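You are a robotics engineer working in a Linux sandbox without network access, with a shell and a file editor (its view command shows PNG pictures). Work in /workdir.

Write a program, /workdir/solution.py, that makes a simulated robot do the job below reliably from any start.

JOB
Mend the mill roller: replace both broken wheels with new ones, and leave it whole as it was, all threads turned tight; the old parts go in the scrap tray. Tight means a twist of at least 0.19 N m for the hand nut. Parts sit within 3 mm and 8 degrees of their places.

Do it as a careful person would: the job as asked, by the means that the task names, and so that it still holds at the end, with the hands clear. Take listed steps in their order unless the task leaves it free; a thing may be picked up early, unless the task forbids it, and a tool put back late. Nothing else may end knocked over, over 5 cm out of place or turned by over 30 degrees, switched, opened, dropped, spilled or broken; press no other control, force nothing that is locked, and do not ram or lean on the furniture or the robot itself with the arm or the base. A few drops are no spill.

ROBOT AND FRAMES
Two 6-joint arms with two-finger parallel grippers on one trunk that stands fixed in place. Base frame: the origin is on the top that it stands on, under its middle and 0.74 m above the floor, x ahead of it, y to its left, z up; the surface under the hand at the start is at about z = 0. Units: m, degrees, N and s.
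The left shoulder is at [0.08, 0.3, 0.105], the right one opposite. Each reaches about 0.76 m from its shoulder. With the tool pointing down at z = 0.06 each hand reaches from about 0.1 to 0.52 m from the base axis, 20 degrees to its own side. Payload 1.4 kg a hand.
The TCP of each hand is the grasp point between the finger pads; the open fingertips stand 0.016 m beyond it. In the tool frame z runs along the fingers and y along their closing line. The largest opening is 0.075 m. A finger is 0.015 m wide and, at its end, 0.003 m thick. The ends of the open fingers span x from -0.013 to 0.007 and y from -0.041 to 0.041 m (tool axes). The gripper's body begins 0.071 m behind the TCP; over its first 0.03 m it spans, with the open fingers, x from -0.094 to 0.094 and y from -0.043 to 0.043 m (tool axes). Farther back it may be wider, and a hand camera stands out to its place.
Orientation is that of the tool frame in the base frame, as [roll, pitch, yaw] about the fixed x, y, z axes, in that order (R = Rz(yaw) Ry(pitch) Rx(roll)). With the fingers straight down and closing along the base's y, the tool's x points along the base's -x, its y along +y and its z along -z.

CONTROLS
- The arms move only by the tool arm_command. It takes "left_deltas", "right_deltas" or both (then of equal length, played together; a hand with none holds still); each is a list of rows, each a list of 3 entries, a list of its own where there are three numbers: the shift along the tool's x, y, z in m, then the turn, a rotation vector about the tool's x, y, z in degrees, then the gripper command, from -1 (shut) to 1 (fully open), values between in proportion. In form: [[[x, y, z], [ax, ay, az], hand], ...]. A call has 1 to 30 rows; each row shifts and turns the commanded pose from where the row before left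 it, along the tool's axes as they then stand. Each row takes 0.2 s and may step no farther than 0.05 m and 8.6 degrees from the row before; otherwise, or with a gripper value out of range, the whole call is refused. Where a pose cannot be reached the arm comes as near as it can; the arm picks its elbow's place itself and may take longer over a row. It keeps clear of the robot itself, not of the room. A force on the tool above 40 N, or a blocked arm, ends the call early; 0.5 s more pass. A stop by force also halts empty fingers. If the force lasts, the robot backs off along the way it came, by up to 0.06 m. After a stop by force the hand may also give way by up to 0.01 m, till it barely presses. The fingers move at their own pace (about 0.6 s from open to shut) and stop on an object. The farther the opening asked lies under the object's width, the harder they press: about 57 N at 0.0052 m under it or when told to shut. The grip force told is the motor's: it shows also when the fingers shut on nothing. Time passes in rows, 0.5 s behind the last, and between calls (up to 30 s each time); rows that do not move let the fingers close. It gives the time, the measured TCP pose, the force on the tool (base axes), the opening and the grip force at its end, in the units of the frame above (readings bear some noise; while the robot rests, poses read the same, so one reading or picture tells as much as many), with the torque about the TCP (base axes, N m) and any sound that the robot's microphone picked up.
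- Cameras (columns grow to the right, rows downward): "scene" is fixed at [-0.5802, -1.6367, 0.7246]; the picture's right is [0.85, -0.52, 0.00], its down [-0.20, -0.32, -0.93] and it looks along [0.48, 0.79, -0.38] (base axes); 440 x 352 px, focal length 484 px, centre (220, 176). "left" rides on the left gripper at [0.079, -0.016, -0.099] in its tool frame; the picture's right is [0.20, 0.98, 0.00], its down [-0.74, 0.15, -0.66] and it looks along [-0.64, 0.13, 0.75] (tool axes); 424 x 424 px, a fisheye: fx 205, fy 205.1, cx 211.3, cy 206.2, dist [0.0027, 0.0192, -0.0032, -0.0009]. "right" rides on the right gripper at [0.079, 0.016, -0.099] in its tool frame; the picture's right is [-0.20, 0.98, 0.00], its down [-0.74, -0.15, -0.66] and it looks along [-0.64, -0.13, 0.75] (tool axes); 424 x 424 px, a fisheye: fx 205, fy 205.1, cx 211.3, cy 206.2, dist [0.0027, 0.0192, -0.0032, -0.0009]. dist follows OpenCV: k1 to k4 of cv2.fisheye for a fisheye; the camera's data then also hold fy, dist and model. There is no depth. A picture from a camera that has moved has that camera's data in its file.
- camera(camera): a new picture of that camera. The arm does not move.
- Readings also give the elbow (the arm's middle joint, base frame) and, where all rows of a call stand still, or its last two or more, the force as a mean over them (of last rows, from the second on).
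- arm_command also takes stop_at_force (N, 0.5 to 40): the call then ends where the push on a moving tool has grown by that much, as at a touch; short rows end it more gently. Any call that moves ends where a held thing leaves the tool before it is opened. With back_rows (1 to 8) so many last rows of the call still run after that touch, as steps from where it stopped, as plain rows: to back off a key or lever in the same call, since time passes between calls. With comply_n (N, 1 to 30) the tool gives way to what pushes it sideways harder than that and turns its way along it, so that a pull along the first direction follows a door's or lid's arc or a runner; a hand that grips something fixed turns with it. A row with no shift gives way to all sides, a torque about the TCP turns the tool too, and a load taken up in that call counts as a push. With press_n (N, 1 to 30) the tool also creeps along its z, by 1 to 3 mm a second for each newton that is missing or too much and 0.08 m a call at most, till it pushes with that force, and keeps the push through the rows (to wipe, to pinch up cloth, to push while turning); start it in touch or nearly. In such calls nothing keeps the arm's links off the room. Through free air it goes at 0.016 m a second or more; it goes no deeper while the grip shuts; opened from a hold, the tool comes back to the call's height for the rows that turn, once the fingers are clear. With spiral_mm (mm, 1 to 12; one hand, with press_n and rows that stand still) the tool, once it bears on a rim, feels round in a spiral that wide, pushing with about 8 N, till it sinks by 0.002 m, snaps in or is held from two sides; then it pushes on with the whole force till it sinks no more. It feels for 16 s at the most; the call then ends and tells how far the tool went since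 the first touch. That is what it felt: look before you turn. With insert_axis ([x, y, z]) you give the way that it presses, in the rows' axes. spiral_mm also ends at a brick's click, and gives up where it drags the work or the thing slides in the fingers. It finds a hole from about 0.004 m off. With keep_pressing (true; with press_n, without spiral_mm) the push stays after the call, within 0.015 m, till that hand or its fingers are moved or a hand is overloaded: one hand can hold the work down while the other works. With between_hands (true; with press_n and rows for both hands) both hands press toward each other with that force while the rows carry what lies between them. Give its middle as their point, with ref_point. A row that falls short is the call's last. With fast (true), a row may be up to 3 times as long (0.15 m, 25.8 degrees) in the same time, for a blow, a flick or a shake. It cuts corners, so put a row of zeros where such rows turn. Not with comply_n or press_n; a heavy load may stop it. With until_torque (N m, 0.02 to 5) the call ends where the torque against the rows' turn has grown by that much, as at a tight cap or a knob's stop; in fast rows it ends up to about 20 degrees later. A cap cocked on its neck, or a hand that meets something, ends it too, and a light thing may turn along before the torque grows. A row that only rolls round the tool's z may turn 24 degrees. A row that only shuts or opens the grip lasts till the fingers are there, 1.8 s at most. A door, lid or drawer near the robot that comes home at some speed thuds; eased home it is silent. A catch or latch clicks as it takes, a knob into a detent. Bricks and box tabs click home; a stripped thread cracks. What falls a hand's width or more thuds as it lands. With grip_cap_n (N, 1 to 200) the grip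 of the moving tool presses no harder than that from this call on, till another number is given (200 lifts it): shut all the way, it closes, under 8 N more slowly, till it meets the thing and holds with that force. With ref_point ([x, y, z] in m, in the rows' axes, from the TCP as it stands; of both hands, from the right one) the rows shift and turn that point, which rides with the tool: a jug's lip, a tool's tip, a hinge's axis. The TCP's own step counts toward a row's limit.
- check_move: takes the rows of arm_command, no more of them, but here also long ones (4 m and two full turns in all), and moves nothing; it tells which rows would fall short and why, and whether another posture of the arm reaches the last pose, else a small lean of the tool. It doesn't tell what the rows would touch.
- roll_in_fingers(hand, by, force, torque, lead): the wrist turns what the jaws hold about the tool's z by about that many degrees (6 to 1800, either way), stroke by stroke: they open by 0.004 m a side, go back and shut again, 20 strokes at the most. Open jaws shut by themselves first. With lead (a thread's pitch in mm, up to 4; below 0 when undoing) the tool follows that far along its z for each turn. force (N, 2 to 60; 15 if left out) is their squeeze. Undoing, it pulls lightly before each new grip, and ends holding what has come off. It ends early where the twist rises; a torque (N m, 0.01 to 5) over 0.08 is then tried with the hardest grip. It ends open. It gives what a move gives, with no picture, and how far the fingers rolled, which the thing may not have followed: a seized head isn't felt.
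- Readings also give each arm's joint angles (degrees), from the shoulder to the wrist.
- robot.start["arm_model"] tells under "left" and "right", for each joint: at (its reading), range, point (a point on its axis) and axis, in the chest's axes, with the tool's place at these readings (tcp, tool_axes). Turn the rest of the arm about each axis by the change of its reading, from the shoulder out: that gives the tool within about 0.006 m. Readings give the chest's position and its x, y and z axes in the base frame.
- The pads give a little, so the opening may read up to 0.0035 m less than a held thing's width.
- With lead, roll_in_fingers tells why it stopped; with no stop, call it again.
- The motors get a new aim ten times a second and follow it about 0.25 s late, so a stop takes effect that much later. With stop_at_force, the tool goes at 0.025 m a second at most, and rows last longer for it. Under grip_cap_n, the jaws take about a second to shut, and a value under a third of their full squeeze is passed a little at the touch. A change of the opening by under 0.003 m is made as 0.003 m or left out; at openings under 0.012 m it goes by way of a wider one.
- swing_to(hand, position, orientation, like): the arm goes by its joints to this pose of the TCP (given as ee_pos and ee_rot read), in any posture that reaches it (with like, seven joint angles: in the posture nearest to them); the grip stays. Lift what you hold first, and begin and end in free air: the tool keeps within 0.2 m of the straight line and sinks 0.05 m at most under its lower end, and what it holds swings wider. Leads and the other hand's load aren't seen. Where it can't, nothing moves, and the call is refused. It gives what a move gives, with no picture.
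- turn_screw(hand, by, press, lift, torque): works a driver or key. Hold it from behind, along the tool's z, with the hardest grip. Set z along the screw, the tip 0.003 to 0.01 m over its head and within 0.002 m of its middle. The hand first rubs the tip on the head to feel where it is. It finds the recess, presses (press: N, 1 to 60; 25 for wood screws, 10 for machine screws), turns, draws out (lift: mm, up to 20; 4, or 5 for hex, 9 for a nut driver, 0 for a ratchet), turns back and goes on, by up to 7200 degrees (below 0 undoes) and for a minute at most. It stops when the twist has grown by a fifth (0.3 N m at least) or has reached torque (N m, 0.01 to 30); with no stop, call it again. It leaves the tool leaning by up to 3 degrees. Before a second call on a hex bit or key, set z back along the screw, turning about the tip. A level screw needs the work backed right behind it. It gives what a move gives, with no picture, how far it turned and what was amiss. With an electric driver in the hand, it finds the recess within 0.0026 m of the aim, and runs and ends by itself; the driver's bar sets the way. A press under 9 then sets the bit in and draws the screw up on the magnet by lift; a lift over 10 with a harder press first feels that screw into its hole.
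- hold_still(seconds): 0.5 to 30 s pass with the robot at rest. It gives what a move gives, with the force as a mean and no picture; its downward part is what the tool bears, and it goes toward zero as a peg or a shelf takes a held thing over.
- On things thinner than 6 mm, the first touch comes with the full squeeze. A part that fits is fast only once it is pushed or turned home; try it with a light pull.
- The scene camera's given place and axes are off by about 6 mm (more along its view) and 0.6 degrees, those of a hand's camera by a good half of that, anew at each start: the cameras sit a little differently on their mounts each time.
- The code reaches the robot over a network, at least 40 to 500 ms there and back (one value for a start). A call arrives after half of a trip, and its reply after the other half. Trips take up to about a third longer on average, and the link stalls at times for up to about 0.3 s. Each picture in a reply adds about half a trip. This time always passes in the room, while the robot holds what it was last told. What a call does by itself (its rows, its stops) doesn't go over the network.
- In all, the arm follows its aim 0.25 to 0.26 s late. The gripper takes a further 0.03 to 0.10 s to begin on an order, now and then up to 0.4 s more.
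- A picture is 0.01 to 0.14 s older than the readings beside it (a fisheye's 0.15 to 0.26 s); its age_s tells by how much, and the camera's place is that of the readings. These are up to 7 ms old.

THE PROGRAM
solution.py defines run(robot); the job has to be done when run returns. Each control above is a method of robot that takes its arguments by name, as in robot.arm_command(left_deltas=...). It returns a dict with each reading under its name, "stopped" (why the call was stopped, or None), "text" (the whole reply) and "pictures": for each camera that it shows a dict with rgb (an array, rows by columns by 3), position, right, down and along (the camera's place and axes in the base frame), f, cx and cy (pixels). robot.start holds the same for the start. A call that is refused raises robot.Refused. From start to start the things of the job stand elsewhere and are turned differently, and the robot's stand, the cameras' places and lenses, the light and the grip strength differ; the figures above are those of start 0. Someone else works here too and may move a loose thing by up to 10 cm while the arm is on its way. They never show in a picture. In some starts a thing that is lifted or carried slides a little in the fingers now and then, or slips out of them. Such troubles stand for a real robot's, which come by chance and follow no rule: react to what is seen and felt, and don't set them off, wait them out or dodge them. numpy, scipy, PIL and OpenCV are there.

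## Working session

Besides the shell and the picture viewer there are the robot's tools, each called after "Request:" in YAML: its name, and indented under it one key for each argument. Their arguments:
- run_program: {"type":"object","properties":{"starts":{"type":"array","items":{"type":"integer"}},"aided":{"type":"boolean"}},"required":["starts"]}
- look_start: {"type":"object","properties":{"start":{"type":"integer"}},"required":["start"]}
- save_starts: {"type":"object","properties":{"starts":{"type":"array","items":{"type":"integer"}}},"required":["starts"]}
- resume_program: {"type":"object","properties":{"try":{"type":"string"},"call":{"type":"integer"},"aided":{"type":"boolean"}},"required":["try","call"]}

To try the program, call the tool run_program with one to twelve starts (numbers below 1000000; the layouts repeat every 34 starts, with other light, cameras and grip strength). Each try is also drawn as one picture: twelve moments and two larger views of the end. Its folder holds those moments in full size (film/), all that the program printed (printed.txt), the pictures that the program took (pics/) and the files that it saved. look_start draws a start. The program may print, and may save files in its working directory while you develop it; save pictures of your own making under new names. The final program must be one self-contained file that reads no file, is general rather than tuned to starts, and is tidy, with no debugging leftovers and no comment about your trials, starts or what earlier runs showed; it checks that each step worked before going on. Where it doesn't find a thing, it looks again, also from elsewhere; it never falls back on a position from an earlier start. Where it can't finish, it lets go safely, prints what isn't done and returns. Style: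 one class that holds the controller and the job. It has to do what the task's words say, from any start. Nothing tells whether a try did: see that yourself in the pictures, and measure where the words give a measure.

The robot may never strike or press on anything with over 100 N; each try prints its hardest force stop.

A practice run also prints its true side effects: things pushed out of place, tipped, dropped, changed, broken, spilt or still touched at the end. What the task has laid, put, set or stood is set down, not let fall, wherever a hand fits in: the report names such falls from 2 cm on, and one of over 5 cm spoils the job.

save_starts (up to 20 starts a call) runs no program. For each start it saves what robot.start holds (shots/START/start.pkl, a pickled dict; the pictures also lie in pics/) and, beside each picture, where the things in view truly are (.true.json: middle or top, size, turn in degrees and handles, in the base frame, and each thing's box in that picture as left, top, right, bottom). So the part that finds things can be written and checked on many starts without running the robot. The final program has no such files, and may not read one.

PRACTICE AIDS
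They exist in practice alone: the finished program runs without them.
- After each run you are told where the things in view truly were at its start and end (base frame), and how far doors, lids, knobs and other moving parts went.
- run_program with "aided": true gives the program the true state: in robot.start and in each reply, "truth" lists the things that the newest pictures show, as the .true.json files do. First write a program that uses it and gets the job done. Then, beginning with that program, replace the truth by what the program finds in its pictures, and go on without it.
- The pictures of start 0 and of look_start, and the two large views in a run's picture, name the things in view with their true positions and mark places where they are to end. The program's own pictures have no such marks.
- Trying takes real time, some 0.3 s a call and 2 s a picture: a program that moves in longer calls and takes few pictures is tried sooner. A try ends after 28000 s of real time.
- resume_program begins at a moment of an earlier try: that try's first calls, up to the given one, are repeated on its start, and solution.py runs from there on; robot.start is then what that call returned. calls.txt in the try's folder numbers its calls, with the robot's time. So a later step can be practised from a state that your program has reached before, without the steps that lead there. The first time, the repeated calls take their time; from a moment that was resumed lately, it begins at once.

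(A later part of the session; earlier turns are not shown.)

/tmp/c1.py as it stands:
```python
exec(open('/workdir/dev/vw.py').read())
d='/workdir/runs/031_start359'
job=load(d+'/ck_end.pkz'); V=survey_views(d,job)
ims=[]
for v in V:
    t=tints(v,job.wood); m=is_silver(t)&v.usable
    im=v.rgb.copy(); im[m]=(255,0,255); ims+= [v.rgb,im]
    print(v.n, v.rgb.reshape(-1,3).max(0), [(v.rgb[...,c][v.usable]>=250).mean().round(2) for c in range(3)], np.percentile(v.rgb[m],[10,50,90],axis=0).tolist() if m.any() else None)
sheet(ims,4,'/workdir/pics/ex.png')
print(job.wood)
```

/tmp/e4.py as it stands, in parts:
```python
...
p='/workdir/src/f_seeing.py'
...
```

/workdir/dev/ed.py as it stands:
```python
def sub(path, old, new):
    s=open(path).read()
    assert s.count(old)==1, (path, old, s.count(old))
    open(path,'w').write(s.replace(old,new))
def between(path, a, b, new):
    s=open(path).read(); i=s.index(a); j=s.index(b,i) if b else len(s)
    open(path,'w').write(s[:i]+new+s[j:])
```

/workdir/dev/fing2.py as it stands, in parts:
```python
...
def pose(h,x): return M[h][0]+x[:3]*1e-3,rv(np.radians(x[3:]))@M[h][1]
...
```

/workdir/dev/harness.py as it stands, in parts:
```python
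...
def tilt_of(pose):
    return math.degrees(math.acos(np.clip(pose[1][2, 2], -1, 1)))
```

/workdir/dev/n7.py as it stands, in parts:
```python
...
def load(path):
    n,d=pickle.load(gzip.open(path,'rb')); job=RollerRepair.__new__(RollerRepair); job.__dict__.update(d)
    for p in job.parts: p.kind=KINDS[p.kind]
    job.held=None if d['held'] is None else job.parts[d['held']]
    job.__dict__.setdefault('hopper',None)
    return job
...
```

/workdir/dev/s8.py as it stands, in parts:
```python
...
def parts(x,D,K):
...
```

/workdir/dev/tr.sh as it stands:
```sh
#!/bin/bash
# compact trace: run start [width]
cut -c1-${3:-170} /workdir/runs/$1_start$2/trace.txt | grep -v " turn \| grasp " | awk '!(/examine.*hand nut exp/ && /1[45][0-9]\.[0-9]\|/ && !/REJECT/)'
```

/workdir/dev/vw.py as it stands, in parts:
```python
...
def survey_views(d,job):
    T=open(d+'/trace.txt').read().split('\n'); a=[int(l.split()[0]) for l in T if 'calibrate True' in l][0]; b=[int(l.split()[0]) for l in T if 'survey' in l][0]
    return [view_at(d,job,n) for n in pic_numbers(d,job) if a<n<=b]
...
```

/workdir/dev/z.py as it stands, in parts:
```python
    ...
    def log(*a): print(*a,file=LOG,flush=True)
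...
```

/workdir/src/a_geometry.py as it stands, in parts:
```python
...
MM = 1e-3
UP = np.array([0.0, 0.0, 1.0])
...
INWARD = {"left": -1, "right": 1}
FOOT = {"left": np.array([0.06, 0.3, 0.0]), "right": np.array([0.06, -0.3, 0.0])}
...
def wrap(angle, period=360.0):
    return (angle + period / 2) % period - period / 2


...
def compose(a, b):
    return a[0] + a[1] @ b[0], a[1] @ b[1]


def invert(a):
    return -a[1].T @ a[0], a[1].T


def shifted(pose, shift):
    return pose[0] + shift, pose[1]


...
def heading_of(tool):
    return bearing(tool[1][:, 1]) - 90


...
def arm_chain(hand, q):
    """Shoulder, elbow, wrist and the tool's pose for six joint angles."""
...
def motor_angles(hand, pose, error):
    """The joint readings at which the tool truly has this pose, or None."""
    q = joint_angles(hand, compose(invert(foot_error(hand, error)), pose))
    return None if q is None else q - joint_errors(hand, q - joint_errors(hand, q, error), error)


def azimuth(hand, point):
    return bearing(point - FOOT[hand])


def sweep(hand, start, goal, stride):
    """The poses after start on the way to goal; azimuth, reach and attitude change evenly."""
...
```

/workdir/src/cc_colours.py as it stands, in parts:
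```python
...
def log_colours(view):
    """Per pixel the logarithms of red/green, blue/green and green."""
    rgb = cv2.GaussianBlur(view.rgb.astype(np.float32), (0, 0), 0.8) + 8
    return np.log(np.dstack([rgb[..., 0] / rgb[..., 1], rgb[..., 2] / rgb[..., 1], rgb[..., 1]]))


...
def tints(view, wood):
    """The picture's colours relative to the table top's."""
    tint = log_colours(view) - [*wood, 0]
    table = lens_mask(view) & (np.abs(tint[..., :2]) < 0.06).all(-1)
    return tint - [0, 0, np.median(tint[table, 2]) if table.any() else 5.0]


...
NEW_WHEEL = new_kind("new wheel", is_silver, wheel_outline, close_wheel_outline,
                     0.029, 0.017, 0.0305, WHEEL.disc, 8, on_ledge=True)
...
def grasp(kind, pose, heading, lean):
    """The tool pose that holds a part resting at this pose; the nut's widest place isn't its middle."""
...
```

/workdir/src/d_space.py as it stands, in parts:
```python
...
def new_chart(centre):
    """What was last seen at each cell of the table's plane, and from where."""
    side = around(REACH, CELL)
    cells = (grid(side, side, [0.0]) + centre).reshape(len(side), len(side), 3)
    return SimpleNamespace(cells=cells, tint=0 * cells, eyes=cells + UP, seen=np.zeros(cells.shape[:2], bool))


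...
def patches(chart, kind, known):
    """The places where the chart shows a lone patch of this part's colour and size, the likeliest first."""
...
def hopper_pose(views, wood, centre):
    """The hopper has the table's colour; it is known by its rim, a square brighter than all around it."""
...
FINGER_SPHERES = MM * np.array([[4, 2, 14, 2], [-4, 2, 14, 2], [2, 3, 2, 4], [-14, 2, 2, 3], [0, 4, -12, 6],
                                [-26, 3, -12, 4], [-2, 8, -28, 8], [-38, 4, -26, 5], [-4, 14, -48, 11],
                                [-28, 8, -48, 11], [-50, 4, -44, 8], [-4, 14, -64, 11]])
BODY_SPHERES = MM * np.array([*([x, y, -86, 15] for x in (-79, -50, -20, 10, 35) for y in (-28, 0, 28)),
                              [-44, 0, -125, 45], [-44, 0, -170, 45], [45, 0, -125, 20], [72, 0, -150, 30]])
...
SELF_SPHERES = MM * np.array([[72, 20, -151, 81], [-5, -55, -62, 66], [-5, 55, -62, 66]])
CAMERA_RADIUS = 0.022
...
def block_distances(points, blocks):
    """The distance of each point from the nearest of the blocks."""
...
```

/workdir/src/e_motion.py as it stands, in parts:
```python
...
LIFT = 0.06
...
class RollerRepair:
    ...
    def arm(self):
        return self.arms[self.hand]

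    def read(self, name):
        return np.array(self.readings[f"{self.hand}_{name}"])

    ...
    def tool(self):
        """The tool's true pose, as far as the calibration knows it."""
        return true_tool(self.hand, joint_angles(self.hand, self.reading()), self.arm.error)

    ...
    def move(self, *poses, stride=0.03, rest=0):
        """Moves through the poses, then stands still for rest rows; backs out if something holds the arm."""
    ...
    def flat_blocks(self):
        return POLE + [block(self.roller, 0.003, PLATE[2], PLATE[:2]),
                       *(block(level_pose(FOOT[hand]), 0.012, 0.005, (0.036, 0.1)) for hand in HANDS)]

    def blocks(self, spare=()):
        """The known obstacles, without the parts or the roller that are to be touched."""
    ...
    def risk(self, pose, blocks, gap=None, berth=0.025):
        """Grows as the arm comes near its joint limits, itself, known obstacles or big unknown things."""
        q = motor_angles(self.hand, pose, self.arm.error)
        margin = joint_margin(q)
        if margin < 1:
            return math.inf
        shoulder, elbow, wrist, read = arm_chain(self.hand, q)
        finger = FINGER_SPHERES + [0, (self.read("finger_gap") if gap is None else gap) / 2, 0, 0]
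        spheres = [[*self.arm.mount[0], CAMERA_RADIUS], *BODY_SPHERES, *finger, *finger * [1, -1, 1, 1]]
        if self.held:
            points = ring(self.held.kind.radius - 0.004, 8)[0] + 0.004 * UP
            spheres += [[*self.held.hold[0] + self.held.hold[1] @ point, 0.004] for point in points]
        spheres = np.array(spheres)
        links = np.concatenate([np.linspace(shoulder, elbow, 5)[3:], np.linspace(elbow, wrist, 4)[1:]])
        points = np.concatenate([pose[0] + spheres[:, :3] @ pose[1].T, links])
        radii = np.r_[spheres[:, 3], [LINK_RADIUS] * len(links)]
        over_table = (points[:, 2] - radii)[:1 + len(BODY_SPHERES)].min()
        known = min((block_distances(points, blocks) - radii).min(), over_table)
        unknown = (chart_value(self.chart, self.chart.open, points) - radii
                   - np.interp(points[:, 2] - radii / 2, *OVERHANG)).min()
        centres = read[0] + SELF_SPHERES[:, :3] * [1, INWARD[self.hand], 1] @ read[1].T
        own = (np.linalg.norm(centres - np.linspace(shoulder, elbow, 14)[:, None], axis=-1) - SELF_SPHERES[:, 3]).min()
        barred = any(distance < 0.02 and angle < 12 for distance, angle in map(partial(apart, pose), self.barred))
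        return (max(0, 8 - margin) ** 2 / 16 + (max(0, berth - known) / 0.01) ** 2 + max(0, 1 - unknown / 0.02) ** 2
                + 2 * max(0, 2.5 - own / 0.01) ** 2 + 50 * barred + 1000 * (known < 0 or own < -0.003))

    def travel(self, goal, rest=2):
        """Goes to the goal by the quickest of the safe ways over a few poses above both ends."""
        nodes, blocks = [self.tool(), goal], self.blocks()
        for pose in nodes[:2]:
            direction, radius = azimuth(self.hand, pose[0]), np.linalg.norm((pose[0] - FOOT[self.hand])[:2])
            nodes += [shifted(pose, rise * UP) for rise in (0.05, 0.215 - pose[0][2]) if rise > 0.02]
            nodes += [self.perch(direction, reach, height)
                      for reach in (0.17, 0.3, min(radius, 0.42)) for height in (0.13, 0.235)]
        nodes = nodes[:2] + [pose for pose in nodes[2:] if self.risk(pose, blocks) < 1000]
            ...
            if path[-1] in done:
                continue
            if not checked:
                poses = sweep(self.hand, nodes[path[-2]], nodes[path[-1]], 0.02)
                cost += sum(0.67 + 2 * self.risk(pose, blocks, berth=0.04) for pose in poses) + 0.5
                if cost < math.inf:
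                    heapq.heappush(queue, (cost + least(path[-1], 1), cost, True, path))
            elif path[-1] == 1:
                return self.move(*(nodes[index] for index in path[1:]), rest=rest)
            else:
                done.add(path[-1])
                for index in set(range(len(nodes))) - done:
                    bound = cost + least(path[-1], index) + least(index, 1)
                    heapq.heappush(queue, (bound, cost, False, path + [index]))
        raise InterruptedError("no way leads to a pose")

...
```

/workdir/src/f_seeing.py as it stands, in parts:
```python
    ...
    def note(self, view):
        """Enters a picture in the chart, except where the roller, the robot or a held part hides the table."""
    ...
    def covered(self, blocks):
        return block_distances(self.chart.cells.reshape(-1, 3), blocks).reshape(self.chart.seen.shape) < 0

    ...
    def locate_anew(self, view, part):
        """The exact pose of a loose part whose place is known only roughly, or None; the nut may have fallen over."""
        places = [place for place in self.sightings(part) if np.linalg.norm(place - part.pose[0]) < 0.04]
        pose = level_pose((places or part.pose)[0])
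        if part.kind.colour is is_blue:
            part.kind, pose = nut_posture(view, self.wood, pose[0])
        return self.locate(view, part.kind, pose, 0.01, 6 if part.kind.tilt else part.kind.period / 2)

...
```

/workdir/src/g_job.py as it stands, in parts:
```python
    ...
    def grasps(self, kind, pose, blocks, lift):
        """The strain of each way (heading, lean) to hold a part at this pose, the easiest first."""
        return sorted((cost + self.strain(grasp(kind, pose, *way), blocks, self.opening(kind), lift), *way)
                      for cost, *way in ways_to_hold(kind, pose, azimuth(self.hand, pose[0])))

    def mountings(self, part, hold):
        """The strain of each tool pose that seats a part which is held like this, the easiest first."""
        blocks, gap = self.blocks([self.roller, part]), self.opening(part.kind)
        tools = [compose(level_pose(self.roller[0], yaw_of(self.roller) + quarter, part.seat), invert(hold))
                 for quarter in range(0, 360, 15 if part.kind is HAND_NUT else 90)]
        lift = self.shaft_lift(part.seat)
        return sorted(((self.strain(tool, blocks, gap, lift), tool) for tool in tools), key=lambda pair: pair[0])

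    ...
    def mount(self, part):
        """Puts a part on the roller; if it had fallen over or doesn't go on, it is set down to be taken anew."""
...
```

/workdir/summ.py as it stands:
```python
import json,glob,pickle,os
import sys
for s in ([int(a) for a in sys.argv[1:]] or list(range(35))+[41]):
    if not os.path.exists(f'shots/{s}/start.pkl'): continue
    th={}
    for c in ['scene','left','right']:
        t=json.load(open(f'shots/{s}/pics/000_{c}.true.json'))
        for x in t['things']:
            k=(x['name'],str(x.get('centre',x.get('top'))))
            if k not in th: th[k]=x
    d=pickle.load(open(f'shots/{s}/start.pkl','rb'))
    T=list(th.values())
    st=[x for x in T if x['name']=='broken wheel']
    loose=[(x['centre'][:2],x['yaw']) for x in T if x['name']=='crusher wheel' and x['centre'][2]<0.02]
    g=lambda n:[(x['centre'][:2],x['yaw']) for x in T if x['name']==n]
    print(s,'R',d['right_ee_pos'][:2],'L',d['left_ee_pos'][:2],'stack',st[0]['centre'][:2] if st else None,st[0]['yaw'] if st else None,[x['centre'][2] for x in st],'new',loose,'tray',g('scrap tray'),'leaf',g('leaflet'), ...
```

View /workdir/pics/ex.png

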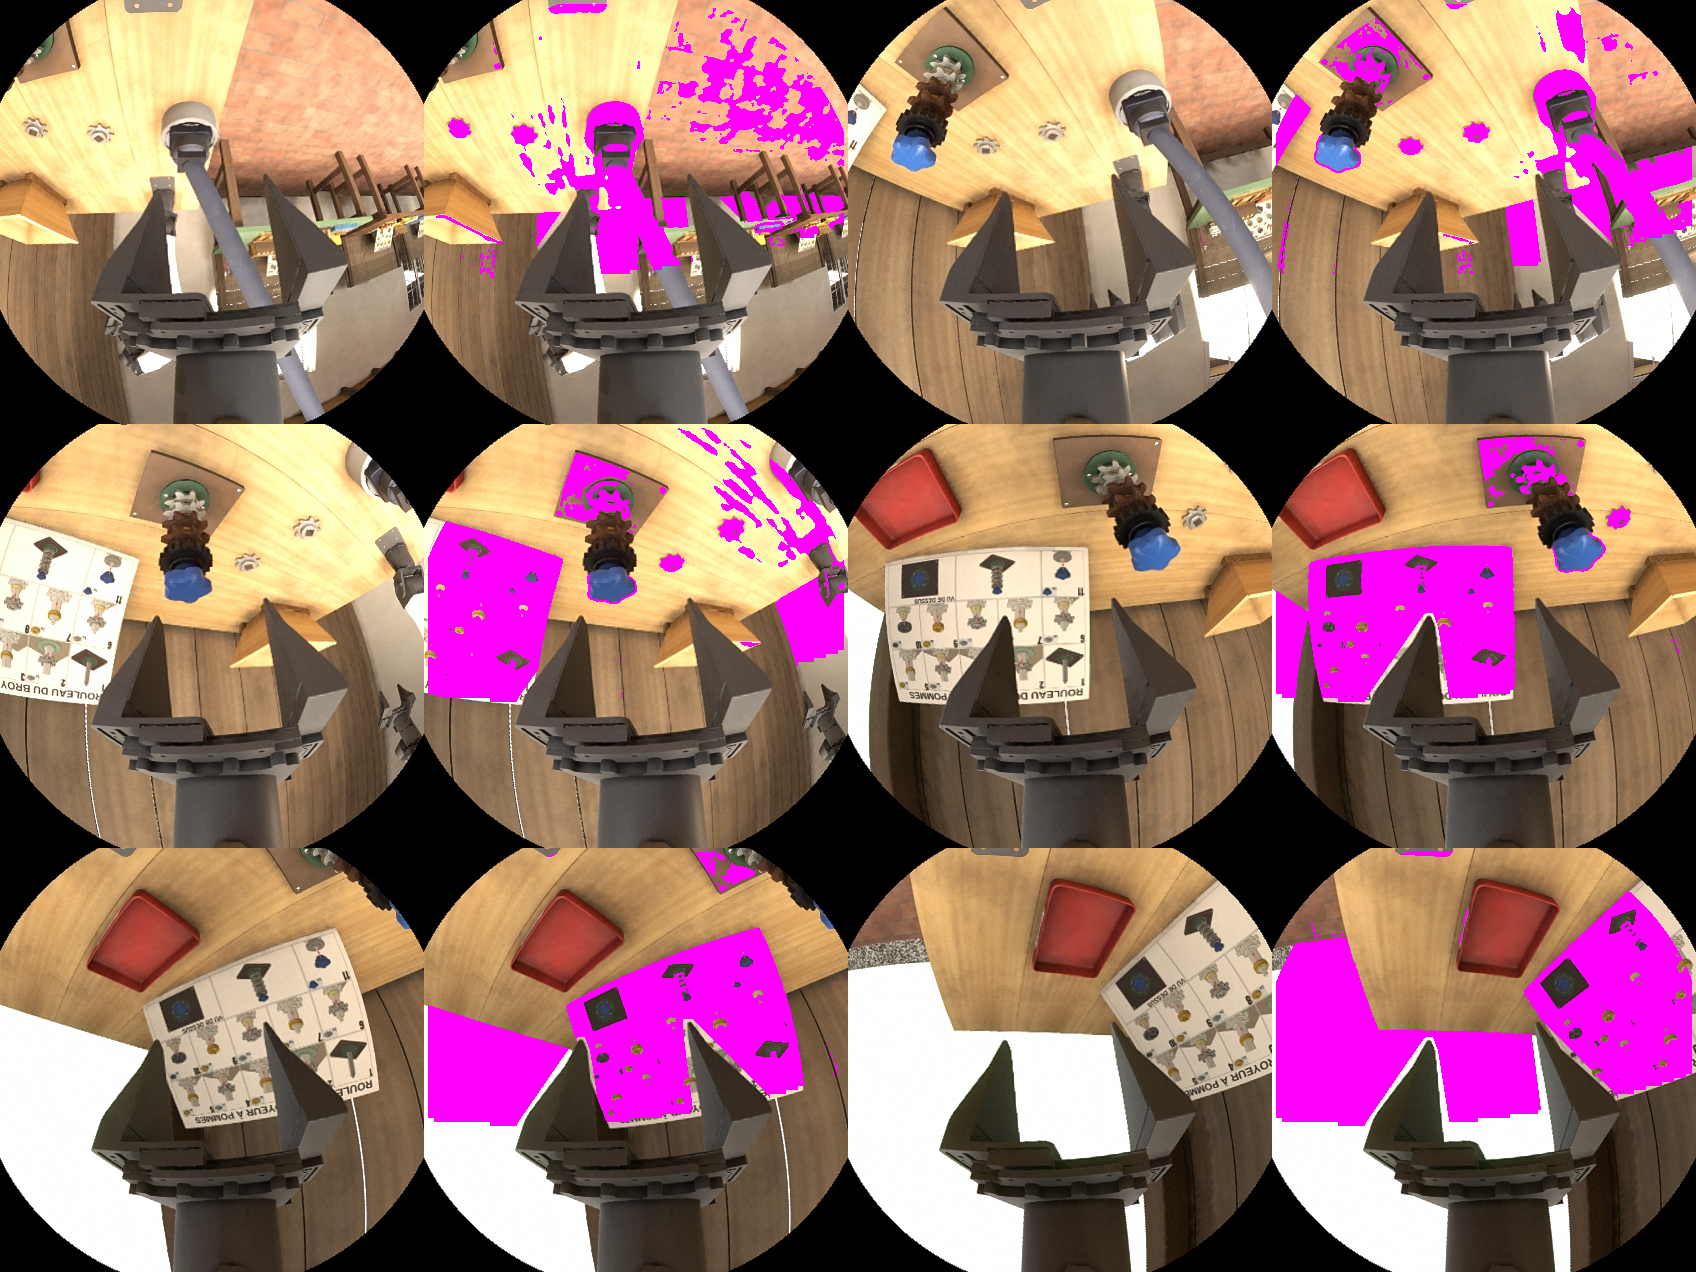

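```bash
cd /workdir && python3 - <<'E'
exec(open('dev/ed.py').read())
sub('src/cc_colours.py','''    """The picture's colours relative to the table top's."""
    tint = log_colours(view) - [*wood, 0]
''','''    """The picture's colours relative to the table top's, which only looks paler where it is overexposed."""
    tint = log_colours(view) - [*wood, 0]
    glare = (view.rgb[..., 1] > 245) & (view.rgb[..., 2] < 225)
    tint[glare, :2] = tint[glare, :2].clip((0, -math.inf), 0)
''')
sub('src/f_seeing.py',"pose, 0.01, 6 if part.kind.tilt","pose, 0.015, 6 if part.kind.tilt")
E
python3 /tmp/c1.py | tail -1
cat > /tmp/c2.py <<'E'
exec(open('/workdir/dev/vw.py').read())
for d in sorted(glob.glob('/workdir/runs/031_start*')):
    job=load(glob.glob(d+'/ck_remove0_*')[0]); V=survey_views(d,job)
    true=[p.pose[0] for p in job.parts[6:]]
    job.chart=new_chart(FOOT[job.hand]); job.held=None
    for v in V: job.note(v)
    P=patches(job.chart,NEW_WHEEL,job.covered(job.flat_blocks()))
    print(d[-3:],'glare %.2f'%np.mean([(v.rgb[...,1][v.usable]>245).mean() for v in V]),[(p[:2]/MM).round().tolist() for p in P],'was',[(p[:2]/MM).round().tolist() for p in true],'hopper',hopper_pose(V,job.wood,FOOT[job.hand]) is not None, job.hopper is not None)
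E
python3 /tmp/c2.py
```

```text
[ 0.2 -0.4]
342 glare 0.03 [[242.0, -45.0], [103.0, 59.0], [-314.0, -238.0], [-279.0, -273.0]] was [[242.0, -45.0], [103.0, 59.0]] hopper False False
343 glare 0.04 [[92.0, -910.0], [176.0, -9.0], [107.0, -156.0], [173.0, -853.0], [405.0, -856.0]] was [[176.0, -9.0], [107.0, -156.0]] hopper True True
347 glare 0.06 [[169.0, 207.0], [65.0, -82.0], [-182.0, -602.0], [-174.0, -668.0], [-205.0, -868.0]] was [[169.0, 207.0], [65.0, -82.0]] hopper True True
351 glare 0.06 [[49.0, 114.0]] was [[45.0, 114.0], [406.0, -94.0]] hopper True True
353 glare 0.03 [[265.0, 149.0], [212.0, -21.0]] was [[265.0, 149.0], [212.0, -21.0]] hopper True True
356 glare 0.04 [[157.0, -55.0], [130.0, -167.0], [77.0, -905.0], [404.0, -845.0], [-158.0, -567.0], [181.0, -845.0]] was [[157.0, -55.0], [130.0, -167.0]] hopper True True
358 glare 0.00 [[134.0, -206.0], [266.0, -37.0]] was [[134.0, -206.0], [266.0, -37.0]] hopper True True
359 glare 0.17 [[308.0, -18.0], [172.0, 21.0]] was [[308.0, -18.0], [22.0, 121.0]] hopper True False
360 glare 0.04 [[363.0, 13.0], [65.0, -102.0]] was [[363.0, 13.0], [65.0, -102.0]] hopper True True
362 glare 0.10 [[92.0, -75.0], [314.0, -102.0]] was [[322.0, -106.0], [92.0, -75.0]] hopper True True
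365 glare 0.01 [[257.0, 191.0], [188.0, -25.0], [675.0, -26.0]] was [[257.0, 191.0], [188.0, -25.0]] hopper True True
371 glare 0.07 [[415.0, -28.0], [220.0, -48.0]] was [[412.0, -25.0], [220.0, -48.0]] hopper True True
```

View /workdir/pics/ex.png

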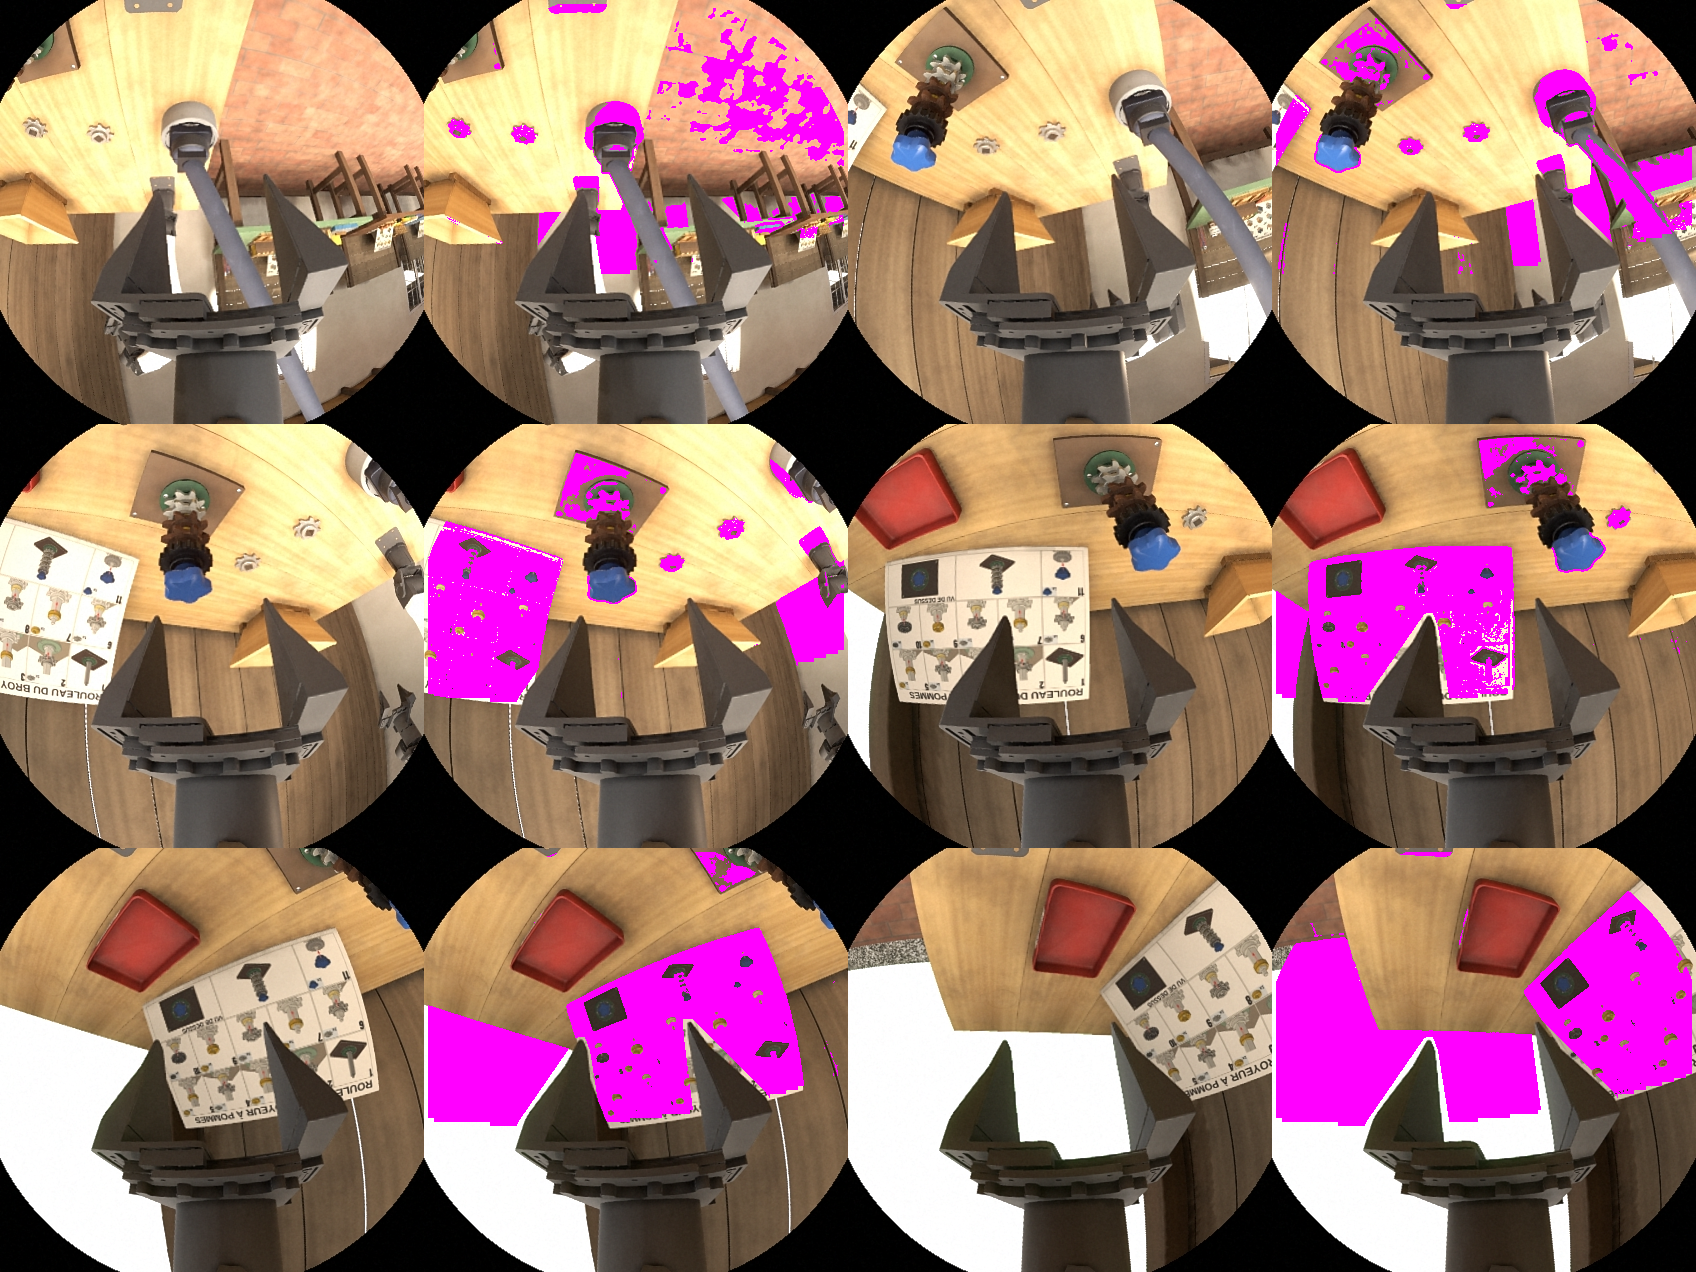

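```bash
cd /workdir && sed -i 's/(view.rgb\[..., 2\] < 225)/(view.rgb[..., 2] < 215)/' src/cc_colours.py && python3 /tmp/c2.py | sed -n 8p; cat /tmp/s1.py; python3 /tmp/s1.py; dev/tr.sh 031 358 200 | grep -n -B4 -A10 STOP; grep -n "grasp new" runs/031_start358/trace.txt
```

```text
359 glare 0.17 [[172.0, 21.0], [308.0, -18.0]] was [[308.0, -18.0], [22.0, 121.0]] hopper True False
exec(open('/workdir/dev/n7.py').read().split("\nif __name__")[0])
d='/workdir/runs/031_start358'
job=load(d+'/ck_mount6_285.pkz'); L=pickle.load(open(d+'/log.pkl','rb')); E={e.get('n',0):e for e in L}
print(E[285]['text'][:900])
print(open(d+'/trace.txt').read().split('== mount new wheel 6')[1])
job.readings=E[283]; pose=job.reading(); part=job.parts[6]; blocks=job.blocks()
names=['cam']+['body%d'%i for i in range(len(BODY_SPHERES))]+['f%d'%i for i in range(24)]+['link']*5
for i,row in enumerate(E[285]['call'][1]['right_deltas']):
    pose=compose(pose,(np.array(row[0]),turn(row[1]))); q=joint_angles('right',pose); t=true_tool('right',q,job.arm.error)
    shoulder, elbow, wrist, read = arm_chain('right', q)
    finger = FINGER_SPHERES + [0, 0.0495 / 2, 0, 0]
    S=np.array([[*job.arm.mount[0], CAMERA_RADIUS], *BODY_SPHERES, *finger, *finger * [1, -1, 1, 1]])
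    P=t[0]+S[:,:3]@t[1].T; D=np.array([block_distances(P,[b])-S[:,3] for b in blocks]); b,s=np.unravel_index(D.argmin(),D.shape)
    centres = read[0] + SELF_SPHERES[:, :3] @ read[1].T
    own = (np.linalg.norm(centres - np.linspace(shoulder, elbow, 14)[:, None], axis=-1) - SELF_SPHERES[:, 3]).min()
    print(i+1,t[0]/MM,'roll %.0f'%wrap(heading_of(t)-azimuth('right',t[0])),'tilt %.0f'%(180-tilt_of(t)),q,'min %.0f'%(D.min()/MM),names[s],P[s]/MM,np.array(blocks[b])[[0,1,6,7]]/MM,'own %.0f'%(own/MM))
time_s: 554.6
left_ee_pos: [0.2574, 0.5004, 0.3275]
left_ee_rot: [-179.6, 39.1, -134.7]
left_force: [-0.5, 0.3, -0.6]
left_ft_torque: [0.01, -0.01, 0.01]
left_finger_gap: 0.075
left_grasp_force: 0.0
left_joint angles: [-45.8, -8.2, 0.0, 67.9, 81.1, 89.4, -0.3]
left_elbow: [0.0478, 0.287, 0.366]
right_ee_pos: [0.142, -0.1941, 0.0878]
right_ee_rot: [178.5, 13.1, -163.5]
right_force: [-2.5, -0.8, 2.0]
right_ft_torque: [0.01, -0.51, -0.02]
right_finger_gap: 0.0493
right_grasp_force: 0.0
right_joint angles: [49.5, -35.0, 0.0, 136.3, 66.9, 95.8, 32.3]
right_elbow: [-0.0246, -0.3999, 0.3208]
right joints allow a turn about the tool's z of: [80.0, -30.0]
chest position: [0.0001, 0.0003, 0.105]
chest axes: [[1.0, 0.0, 0.0], [0.0, 1.0, 0.0], [0.0, 0.0, 1.0]]
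stops so far: 1, the hardest at 57 N
stopped in row 16 (right hand): the force on the tool passed its limit at 57 N (the readings are from af

 281  541s grasp new wheel roll 56 lean 0
 284  549s examine#20 new wheel exp (132.4 -205.0 0.0|0.0 t0.0) got (134.6 -204.8 0.1|32.6 t0.4) share 0.97 good 105 
 284  549s grasp new wheel roll -43 lean 10
 285  555s STOP stopped in row 16 (right hand): the force on the tool passed its limit at 57 N (the readings are from after th (140.4 -195.5 89.7|-162.4 t166.2)
 285  555s TROUBLE stopped in row 16 (right hand): the force on the tool passed its limit at 57 N (the readings are from after the stop); the commanded pose is now the measured one
 285  555s 
1 [ 136.9 -201.4  102.6] roll 49 tilt 3 [ 62.3 -28.2 130.8  74.8  88.5 -37.4] min 29 f20 [ 173.7 -192.8  151.5] [ 224.6 -201.2   12.   158. ] own 26
2 [ 140.7 -196.2  121.5] roll 42 tilt 6 [ 59.8 -28.8 126.5  76.5  87.8 -33.1] min 27 f20 [ 177.5 -194.7  171.1] [ 224.6 -201.2   12.   158. ] own 27
3 [ 144.4 -190.9  140.4] roll 35 tilt 10 [ 57.6 -29.2 122.2  78.   87.2 -28.4] min 31 f18 [ 175.5 -195.   170. ] [ 224.6 -201.2   12.   158. ] own 29
4 [ 148.1 -185.7  159.3] roll 28 tilt 13 [ 55.7 -29.3 117.9  79.2  86.9 -23.4] min 34 f14 [ 175.3 -191.9  158.4] [ 224.6 -201.2   12.   158. ] own 31
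5 [ 151.8 -180.4  178.2] roll 21 tilt 16 [ 54.1 -29.2 113.5  80.3  86.9 -18. ] min 35 f12 [ 178.  -188.3  165. ] [ 224.6 -201.2   12.   158. ] own 34
6 [ 155.4 -175.1  197.2] roll 14 tilt 19 [ 52.9 -28.9 109.2  81.2  87.1 -12.3] min 41 f12 [ 180.8 -185.3  183.7] [ 224.6 -201.2   12.   158. ] own 39
7 [ 159.1 -169.8  216.1] roll 7 tilt 22 [ 52.  -28.4 104.8  82.   87.8  -6.3] min 54 f12 [ 183.2 -182.2  202.2] [ 224.6 -201.2   12.   158. ] own 44
8 [ 162.7 -164.5  235. ] roll 0 tilt 25 [ 51.5 -27.8 100.3  82.8  88.9   0.1] min 69 f12 [ 185.4 -178.8  220.6] [ 224.6 -201.2   12.   158. ] own 52
9 [ 158.3 -170.3  209.2] roll -6 tilt 23 [ 51.8 -30.  107.4  80.1  90.9   6.4] min 49 f12 [ 178.8 -187.3  194.4] [ 224.6 -201.2   12.   158. ] own 51
10 [ 153.9 -176.1  183.3] roll -13 tilt 21 [ 51.8 -31.9 114.1  77.5  92.6  12.5] min 36 f13 [ 177.6 -190.7  171.1] [ 224.6 -201.2   12.   158. ] own 50
11 [ 149.5 -181.9  157.5] roll -19 tilt 19 [ 51.6 -33.3 120.5  75.   93.9  18.4] min 32 f17 [ 182.5 -193.8  176.5] [ 224.6 -201.2   12.   158. ] own 48
12 [ 145.  -187.8  131.7] roll -25 tilt 16 [ 51.  -34.2 126.6  72.4  94.8  24.2] min 24 f19 [ 184.6 -200.6  166.6] [ 224.6 -201.2   12.   158. ] own 46
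13 [ 140.6 -193.6  105.9] roll -32 tilt 14 [ 50.2 -34.8 132.6  69.6  95.5  29.6] min 19 f22 [ 186.6 -207.8  160.2] [ 224.6 -201.2   12.   158. ] own 40
14 [ 136.2 -199.4   80. ] roll -38 tilt 12 [ 49.1 -34.7 138.3  66.5  95.9  34.8] min 6 body12 [  93.2 -240.8  156.5] [  60. -300.   50.  145.] own 18
15 [ 131.8 -205.2   54.2] roll -44 tilt 10 [ 47.7 -34.  143.9  62.9  96.   39.7] min 1 body12 [  87.2 -240.3  132.8] [  60. -300.   50.  145.] own 1
16 [ 131.8 -205.2   54.2] roll -44 tilt 10 [ 47.7 -34.  143.9  62.9  96.   39.7] min 1 body12 [  87.2 -240.3  132.8] [  60. -300.   50.  145.] own 1
17 [ 131.8 -205.2   54.2] roll -44 tilt 10 [ 47.7 -34.  143.9  62.9  96.   39.7] min 1 body12 [  87.2 -240.3  132.8] [  60. -300.   50.  145.] own 1
25- 273  524s take gap 30.4 at (224.6 -201.2 82.0|90.1 t0.0) hold [ 2.74  0.   24.62]
26- 278  537s press (4,) {} (189.1 -466.2 5.5|-21.7 t0.3) [-0.5 -0.3  0.8]
27- 280  539s == mount new wheel 6
28- 284  549s examine#20 new wheel exp (132.4 -205.0 0.0|0.0 t0.0) got (134.6 -204.8 0.1|32.6 t0.4) share 0.97 good 105 
29: 285  555s STOP stopped in row 16 (right hand): the force on the tool passed its limit at 57 N (the readings are from after th (140.4 -195.5 89.7|-162.4 t166.2)
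30- 285  555s TROUBLE stopped in row 16 (right hand): the force on the tool passed its limit at 57 N (the readings are from after the stop); the commanded pose is now the measured one
31- 285  555s == mount new wheel 6
32- 288  558s examine#21 new wheel exp (134.6 -204.8 0.1|32.6 t0.0) got (134.2 -205.0 0.4|33.2 t0.8) share 0.91 good 96 
33- 290  562s examine#22 new wheel exp (134.2 -205.0 0.4|33.2 t0.0) got (133.5 -205.1 0.6|32.9 t0.5) share 0.92 good 93 
34- 296  571s press (2,) {'rows': 5}  [ 1.  -0.3  0.8]
35- 297  572s take gap 30.7 at (133.5 -205.1 4.6|32.9 t0.0) hold [ 2.11 -0.   24.56]
36- 300  578s examine#23 new wheel HELD (228.0 -201.6 171.3|89.4 t3.9) got (228.4 -200.8 167.3|89.4 t4.6) share 0.71 good 81 
37- 302  580s examine#24 new wheel HELD (226.3 -200.0 169.9|90.4 t5.6) got (226.6 -199.1 169.4|90.6 t5.6) share 0.71 good 82 
38- 309  591s press (6,) {'rows': 10} (225.1 -201.1 139.9|90.2 t0.1) [1.9 1.2 1.3]
39- 311  595s press (6,) {} (224.7 -201.7 79.1|89.8 t0.3) [1.5 1.6 6.6]
73: 281  541s grasp new wheel roll 56 lean 0
75: 284  549s grasp new wheel roll -43 lean 10
79: 286  556s grasp new wheel roll -43 lean 10
81: 288  558s grasp new wheel roll -43 lean 10
100: 334  638s grasp new wheel roll 2 lean 15
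102: 336  642s grasp new wheel roll -11 lean 15
```

```bash
cd /workdir && cat > /tmp/s2.py <<'E'
exec(open('/workdir/dev/n7.py').read().split("\nif __name__")[0])
d='/workdir/runs/031_start358'
job=load(d+'/ck_mount6_285.pkz'); L=pickle.load(open(d+'/log.pkl','rb')); E={e.get('n',0):e for e in L}
def clear(job,t,gap,blocks):
    q=motor_angles(job.hand,t,job.arm.error)
    shoulder, elbow, wrist, read = arm_chain(job.hand, q)
    finger = FINGER_SPHERES + [0, gap / 2, 0, 0]
    names=['cam']+['body%d'%i for i in range(len(BODY_SPHERES))]+['f%d'%i for i in range(24)]
    S=np.array([[*job.arm.mount[0], CAMERA_RADIUS], *BODY_SPHERES, *finger, *finger * [1, -1, 1, 1]])
    P=t[0]+S[:,:3]@t[1].T; D=np.array([block_distances(P,[b])-S[:,3] for b in blocks]); b,s=np.unravel_index(D.argmin(),D.shape)
    centres = read[0] + SELF_SPHERES[:, :3]*[1, INWARD[job.hand], 1] @ read[1].T
    own = (np.linalg.norm(centres - np.linspace(shoulder, elbow, 14)[:, None], axis=-1) - SELF_SPHERES[:, 3]).min()
    return '%3.0f %s b%d own %3.0f'%(D.min()/MM,names[s],b,own/MM)
if __name__=='__main__':
  part=job.parts[6]; blocks=job.blocks([part])
  for n in range(282,300):
    if 'right_ee_pos' in E[n] and E[n]['call'][0]!='camera':
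        job.readings=E[n]; t=job.tool(); print(n,t[0]/MM,'roll %.0f tilt %.0f'%(wrap(heading_of(t)-azimuth('right',t[0])),180-tilt_of(t)),job.read('force'),job.read('ft_torque'),clear(job,t,job.read('finger_gap'),blocks),len(E[n]['call'][1]['right_deltas']))
  job.readings=E[284]; job.barred=[]
  for s,h,l in job.grasps(part.kind,part.pose,blocks,LIFT)[:400]:
    g=grasp(part.kind,part.pose,h,l); m=job.mountings(part,compose(invert(g),part.pose))[0][0]
    if s+min(m,30)<45 and (m<30 or s<9): print('s %.1f m %.1f roll %.0f lean %d'%(s,m,wrap(h-azimuth('right',g[0])),l),' | '.join(clear(job,shifted(g,r*UP),.0495,blocks) for r in (0,.03,.06)))
E
python3 /tmp/s2.py
```

```text
282 [ 133.3 -206.6   83.6] roll 56 tilt 0 [ 1.2 -0.8  1.6] [ 0.  0. -0.]  22 body14 b7 own  10 30
283 [ 133.2 -206.6   83.6] roll 56 tilt 0 [ 0.4 -0.1  1.2] [-0.   0.1 -0. ]  22 body14 b7 own  10 1
285 [ 140.4 -195.5   89.7] roll -34 tilt 14 [-2.5 -0.8  2. ] [ 0.  -0.5 -0. ]  13 body12 b7 own  28 17
286 [ 140.4 -195.5   89.7] roll -34 tilt 14 [-3.  -0.1  2.4] [-0.1 -0.3  0. ]  13 body12 b7 own  28 2
287 [ 131.1 -207.2   84.5] roll -44 tilt 10 [-0.1  1.5  1.9] [-0.   0.  -0.1]   8 body12 b7 own  11 6
289 [ 133.1 -204.5   55.4] roll -44 tilt 10 [-0.4  0.   0.6] [-0.  0. -0.]   2 body12 b7 own   3 7
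291 [ 129.  -204.6   28. ] roll -44 tilt 10 [ 0.8 -0.4  1.5] [-0.  0.  0.]  -0 body12 b7 own   1 4
292 [ 130.9 -205.7   28.4] roll -44 tilt 10 [-0.3  0.6 -0.6] [ 0.   0.  -0.1]  -0 body12 b7 own   2 2
293 [ 131.3 -205.4   29.3] roll -44 tilt 10 [-0.3  0.4 -2.4] [ 0. -0. -0.]  -0 body12 b7 own   2 2
294 [ 131.3 -205.4   29.3] roll -44 tilt 10 [-1.7  0.1 -2. ] [ 0. -0. -0.]  -0 body12 b7 own   2 2
295 [ 131.6 -205.    29.8] roll -44 tilt 10 [ 0.  -0.2 -0.8] [ 0.  -0.  -0.1]   0 body12 b7 own   2 2
296 [ 131.3 -205.2   29.5] roll -44 tilt 10 [ 1.  -0.3  0.8] [-0.   0.  -0.1]  -0 body12 b7 own   2 5
297 [ 131.2 -205.3   29.2] roll -44 tilt 10 [-0.2  0.3  4.4] [-0.1  0.   0. ]  -0 body12 b7 own   2 2
298 [ 129.4 -205.9   82.1] roll -44 tilt 10 [-0.2 -1.1 -0.3] [ 0. -0.  0.]   6 body12 b7 own  10 7
299 [ 225.6 -204.5  195.7] roll 36 tilt 13 [-0.3  1.   1.8] [ 0. -0. -0.]  21 f0 b8 own  60 14
s 24.4 m 1.0 roll -44 lean 10   1 body12 b7 own   3 |   1 body12 b7 own   1 |   9 body12 b7 own  12
s 26.1 m 2.6 roll 53 lean 5   3 f0 b5 own  -0 |   9 body14 b7 own  -1 |  17 body14 b7 own  10
s 29.9 m 0.6 roll -111 lean 15   3 f12 b5 own   1 |  21 f7 b9 own  -2 |  26 f21 b7 own   9
s 30.4 m 0.6 roll -50 lean 10   3 body1 b8 own  -1 |   3 body1 b8 own  -4 |  11 body12 b7 own   7
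s 33.8 m 0.4 roll -106 lean 20   4 f12 b5 own  -1 |  20 body2 b8 own  -4 |  27 f21 b7 own   6
s 34.8 m 0.7 roll -111 lean 10   3 f12 b5 own  -2 |  18 f7 b9 own  -5 |  24 f21 b7 own   6
s 40.4 m 0.2 roll -100 lean 25   5 f12 b5 own  -2 |  24 body2 b8 own  -7 |  28 f21 b7 own   3
```

```bash
cd /workdir && cat /tmp/o1.py; (time python3 /tmp/o1.py > /tmp/o1_before.txt) 2>&1 | grep real; cat /tmp/o1_before.txt
```

```text
exec(open('/workdir/dev/off.py').read().split("if __name__")[0])
import subprocess,re,ast
for line in subprocess.run(['python3','/workdir/summ.py',*map(str,[*range(34),143,177])],capture_output=True,text=True).stdout.strip().split('\n'):
    n=int(line.split()[0]); m=re.search(r'stack (\[.*?\]) (\S+) .* new (\[.*\]) tray (\[.*?\)\]) leaf .* hop (\[.*\])',line)
    if not m: print(n,'?'); continue
    hop=ast.literal_eval(m[5]); res=[]
    for use in (0,1):
        job,_=mk(n); tr=ast.literal_eval(m[4])[0]; setup(job,level_pose(ast.literal_eval(m[1]),float(m[2])),level_pose(*tr))
        if use and hop: job.hopper=level_pose(*hop[0])
        job.parts=[]
        for p,y in ast.literal_eval(m[3]):
            job.parts.append(new_part(NEW_WHEEL,0.08)); job.parts[-1].pose=level_pose(p,y)
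        out=[]
        for p in job.parts:
            try:
                h,l=job.best_grasp(p,True); g=grasp(p.kind,p.pose,h,l); s=job.strain(g,job.blocks([p]),job.opening(p.kind),LIFT)
                ms=job.mountings(p,compose(invert(g),p.pose))[0][0]
                out.append('r%.2f roll %4.0f lean %3d s %5.1f m %5.1f'%(np.linalg.norm(p.pose[0]-FOOT[job.hand]),wrap(h-azimuth(job.hand,p.pose[0])),l,s,ms))
            except (RuntimeError,InterruptedError) as e: out.append(str(e))
        res.append(' | '.join(out))
    print(n,res[1],'' if res[0]==res[1] else '   <-- was '+res[0],flush=True)
real	0m41.352s
0 r0.39 roll   -1 lean  15 s   0.0 m   0.0 | r0.19 roll  -30 lean  15 s   0.6 m   0.1 
1 r0.27 roll  -20 lean  15 s   0.2 m   0.3 | r0.38 roll  -11 lean  15 s   0.1 m   0.2 
2 r0.25 roll    6 lean  15 s   0.7 m   0.6 | r0.39 roll   -4 lean  15 s   0.0 m   0.0 
3 r0.15 roll  -37 lean  10 s   1.6 m   0.8 | r0.31 roll  -11 lean  15 s   0.1 m   0.0 
4 r0.22 roll   -6 lean  15 s   0.0 m   0.2 | r0.41 roll   11 lean  15 s   0.1 m   0.1 
5 r0.38 roll   30 lean  10 s   0.7 m   0.0 | r0.46 roll  -13 lean  15 s   0.1 m   0.2 
6 r0.42 roll    7 lean  15 s   0.0 m   0.0 | r0.31 roll  -15 lean  15 s   0.1 m   0.2 
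8 r0.27 roll  -11 lean  15 s   0.4 m   0.3 | r0.36 roll   26 lean  15 s   0.4 m   0.0 
9 r0.16 roll  -43 lean  15 s   1.2 m   0.5 | r0.35 roll   -4 lean  15 s   0.0 m   0.0 
10 r0.27 roll   22 lean  15 s   0.3 m   0.2 | r0.53 roll    9 lean  20 s   0.1 m   0.0 
11 r0.42 roll   35 lean  25 s   0.9 m   0.4 | r0.42 roll  -10 lean  15 s   0.1 m   0.1 
12 ?
13 r0.32 roll   -7 lean  15 s   0.0 m   0.1 | r0.50 roll  -15 lean  15 s   0.1 m   0.4 
14 r0.32 roll   -3 lean  15 s   0.0 m   0.4 | r0.25 roll   -5 lean  15 s   0.1 m   0.0 
15 r0.25 roll   11 lean  15 s   0.1 m   0.1 | r0.42 roll    9 lean  15 s   0.0 m   0.0 
16 r0.26 roll   13 lean  15 s   0.1 m   0.0 | r0.15 roll  -41 lean  15 s   1.7 m   0.4 
17 r0.39 roll   16 lean  15 s   0.2 m   0.1 | r0.34 roll   17 lean  15 s   0.4 m   0.1 
18 r0.12 roll  -43 lean  10 s  17.6 m   1.0 | r0.34 roll  -11 lean  15 s   0.1 m   0.0 
19 r0.38 roll   18 lean  15 s   0.2 m   0.1 | r0.34 roll   -2 lean  15 s   0.0 m   0.0 
20 r0.44 roll  -11 lean  20 s   0.1 m   0.1    <-- was r0.44 roll   -5 lean  15 s   0.0 m   0.0
21 r0.33 roll   25 lean  15 s   0.4 m   0.2 | r0.38 roll   14 lean  15 s   0.1 m   0.2 
22 r0.32 roll  -24 lean  15 s   0.5 m   0.4 
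23 r0.38 roll   -6 lean  15 s   0.0 m   0.0 | r0.34 roll   -4 lean  15 s   0.0 m   0.4 
24 r0.41 roll  -20 lean  15 s   0.3 m   0.2 
25 r0.30 roll  -14 lean  15 s   0.1 m   0.1 | r0.53 roll    1 lean  25 s   0.0 m   0.6 
26 r0.47 roll  -21 lean  15 s   0.3 m   0.3 | r0.16 roll  -38 lean  15 s   1.0 m   0.0 
27 r0.19 roll  -36 lean  20 s   1.0 m   0.1 | r0.45 roll   -2 lean  15 s   0.0 m   0.0 
28 r0.34 roll  -23 lean  15 s   0.3 m   0.2 | r0.41 roll   -6 lean  15 s   0.0 m   0.1 
29 r0.33 roll    5 lean  15 s   0.0 m   0.0 | r0.45 roll  -17 lean  15 s   0.2 m   0.3 
30 r0.40 roll  -11 lean  15 s   0.1 m   0.0 | r0.42 roll   29 lean  15 s   0.5 m   0.4 
31 r0.30 roll    4 lean  15 s   0.0 m   0.0 | r0.46 roll   14 lean  15 s   0.1 m   0.2 
32 r0.50 roll  -31 lean  15 s   2.7 m   0.0 | r0.20 roll   41 lean  20 s   2.8 m   0.1 
33 r0.33 roll  -28 lean  15 s   0.5 m   0.5 | r0.33 roll    7 lean  15 s   0.0 m   0.0 
143 r0.52 roll  -12 lean  20 s   0.8 m   4.2 | r0.22 roll  -51 lean  15 s   5.5 m   3.8 
177 r0.52 roll  -12 lean  20 s   0.8 m   4.2 | r0.22 roll  -51 lean  15 s   5.5 m   3.7 
```

```bash
cd /workdir && python3 - <<'E'
exec(open('dev/ed.py').read())
sub('src/e_motion.py','''        return (max(0, 8 - margin) ** 2 / 16 + (max(0, berth - known) / 0.01) ** 2 + max(0, 1 - unknown / 0.02) ** 2
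                + 2 * max(0, 2.5 - own / 0.01) ** 2 + 50 * barred + 1000 * (known < 0 or own < -0.003))
''','''        return (max(0, 8 - margin) ** 2 / 16 + (max(0, berth - known) / 0.01) ** 2 + max(0, 5 - known / MM) ** 2
                + max(0, 1 - unknown / 0.02) ** 2 + 2 * max(0, 2.5 - own / 0.01) ** 2
                + 50 * barred + 1000 * (known < 0 or own < -0.003))
''')
sub('src/e_motion.py','''                return self.move(*(nodes[index] for index in path[1:]), rest=rest)
''','''                return self.move(*self.paced([nodes[index] for index in path[1:]], blocks), rest=rest)
''')
sub('src/e_motion.py','''    def travel(self''','''    def paced(self, poses, blocks):
        """The way through these poses, in short steps where there is little room: a fast arm strays from it."""
        path = self.path(poses, 0.03)
        strides = [0.01 if self.risk(pose, blocks) > 2 else 0.03 for pose in path]
        return [pose for k in range(1, len(path))
                for pose in sweep(self.hand, path[k - 1], path[k], min(strides[k - 1:k + 2]))]

    def travel(self''')
E
python3 /tmp/o1.py > /tmp/o1_after.txt; diff /tmp/o1_before.txt /tmp/o1_after.txt; python3 /tmp/s2.py | tail -8
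```

```text
18c18
< 18 r0.12 roll  -43 lean  10 s  17.6 m   1.0 | r0.34 roll  -11 lean  15 s   0.1 m   0.0 
---
> 18 r0.12 roll  -49 lean  10 s  22.8 m   0.7 | r0.34 roll  -11 lean  15 s   0.1 m   0.0 
299 [ 225.6 -204.5  195.7] roll 36 tilt 13 [-0.3  1.   1.8] [ 0. -0. -0.]  21 f0 b8 own  60 14
s 30.6 m 2.6 roll 53 lean 5   3 f0 b5 own  -0 |   9 body14 b7 own  -1 |  17 body14 b7 own  10
s 33.2 m 0.6 roll -111 lean 15   3 f12 b5 own   1 |  21 f7 b9 own  -2 |  26 f21 b7 own   9
s 34.4 m 0.6 roll -50 lean 10   3 body1 b8 own  -1 |   3 body1 b8 own  -4 |  11 body12 b7 own   7
s 35.2 m 0.4 roll -106 lean 20   4 f12 b5 own  -1 |  20 body2 b8 own  -4 |  27 f21 b7 own   6
s 38.7 m 0.7 roll -111 lean 10   3 f12 b5 own  -2 |  18 f7 b9 own  -5 |  24 f21 b7 own   6
s 40.4 m 0.2 roll -100 lean 25   5 f12 b5 own  -2 |  24 body2 b8 own  -7 |  28 f21 b7 own   3
s 43.8 m 1.0 roll -44 lean 10   1 body12 b7 own   3 |   1 body12 b7 own   1 |   9 body12 b7 own  12
```

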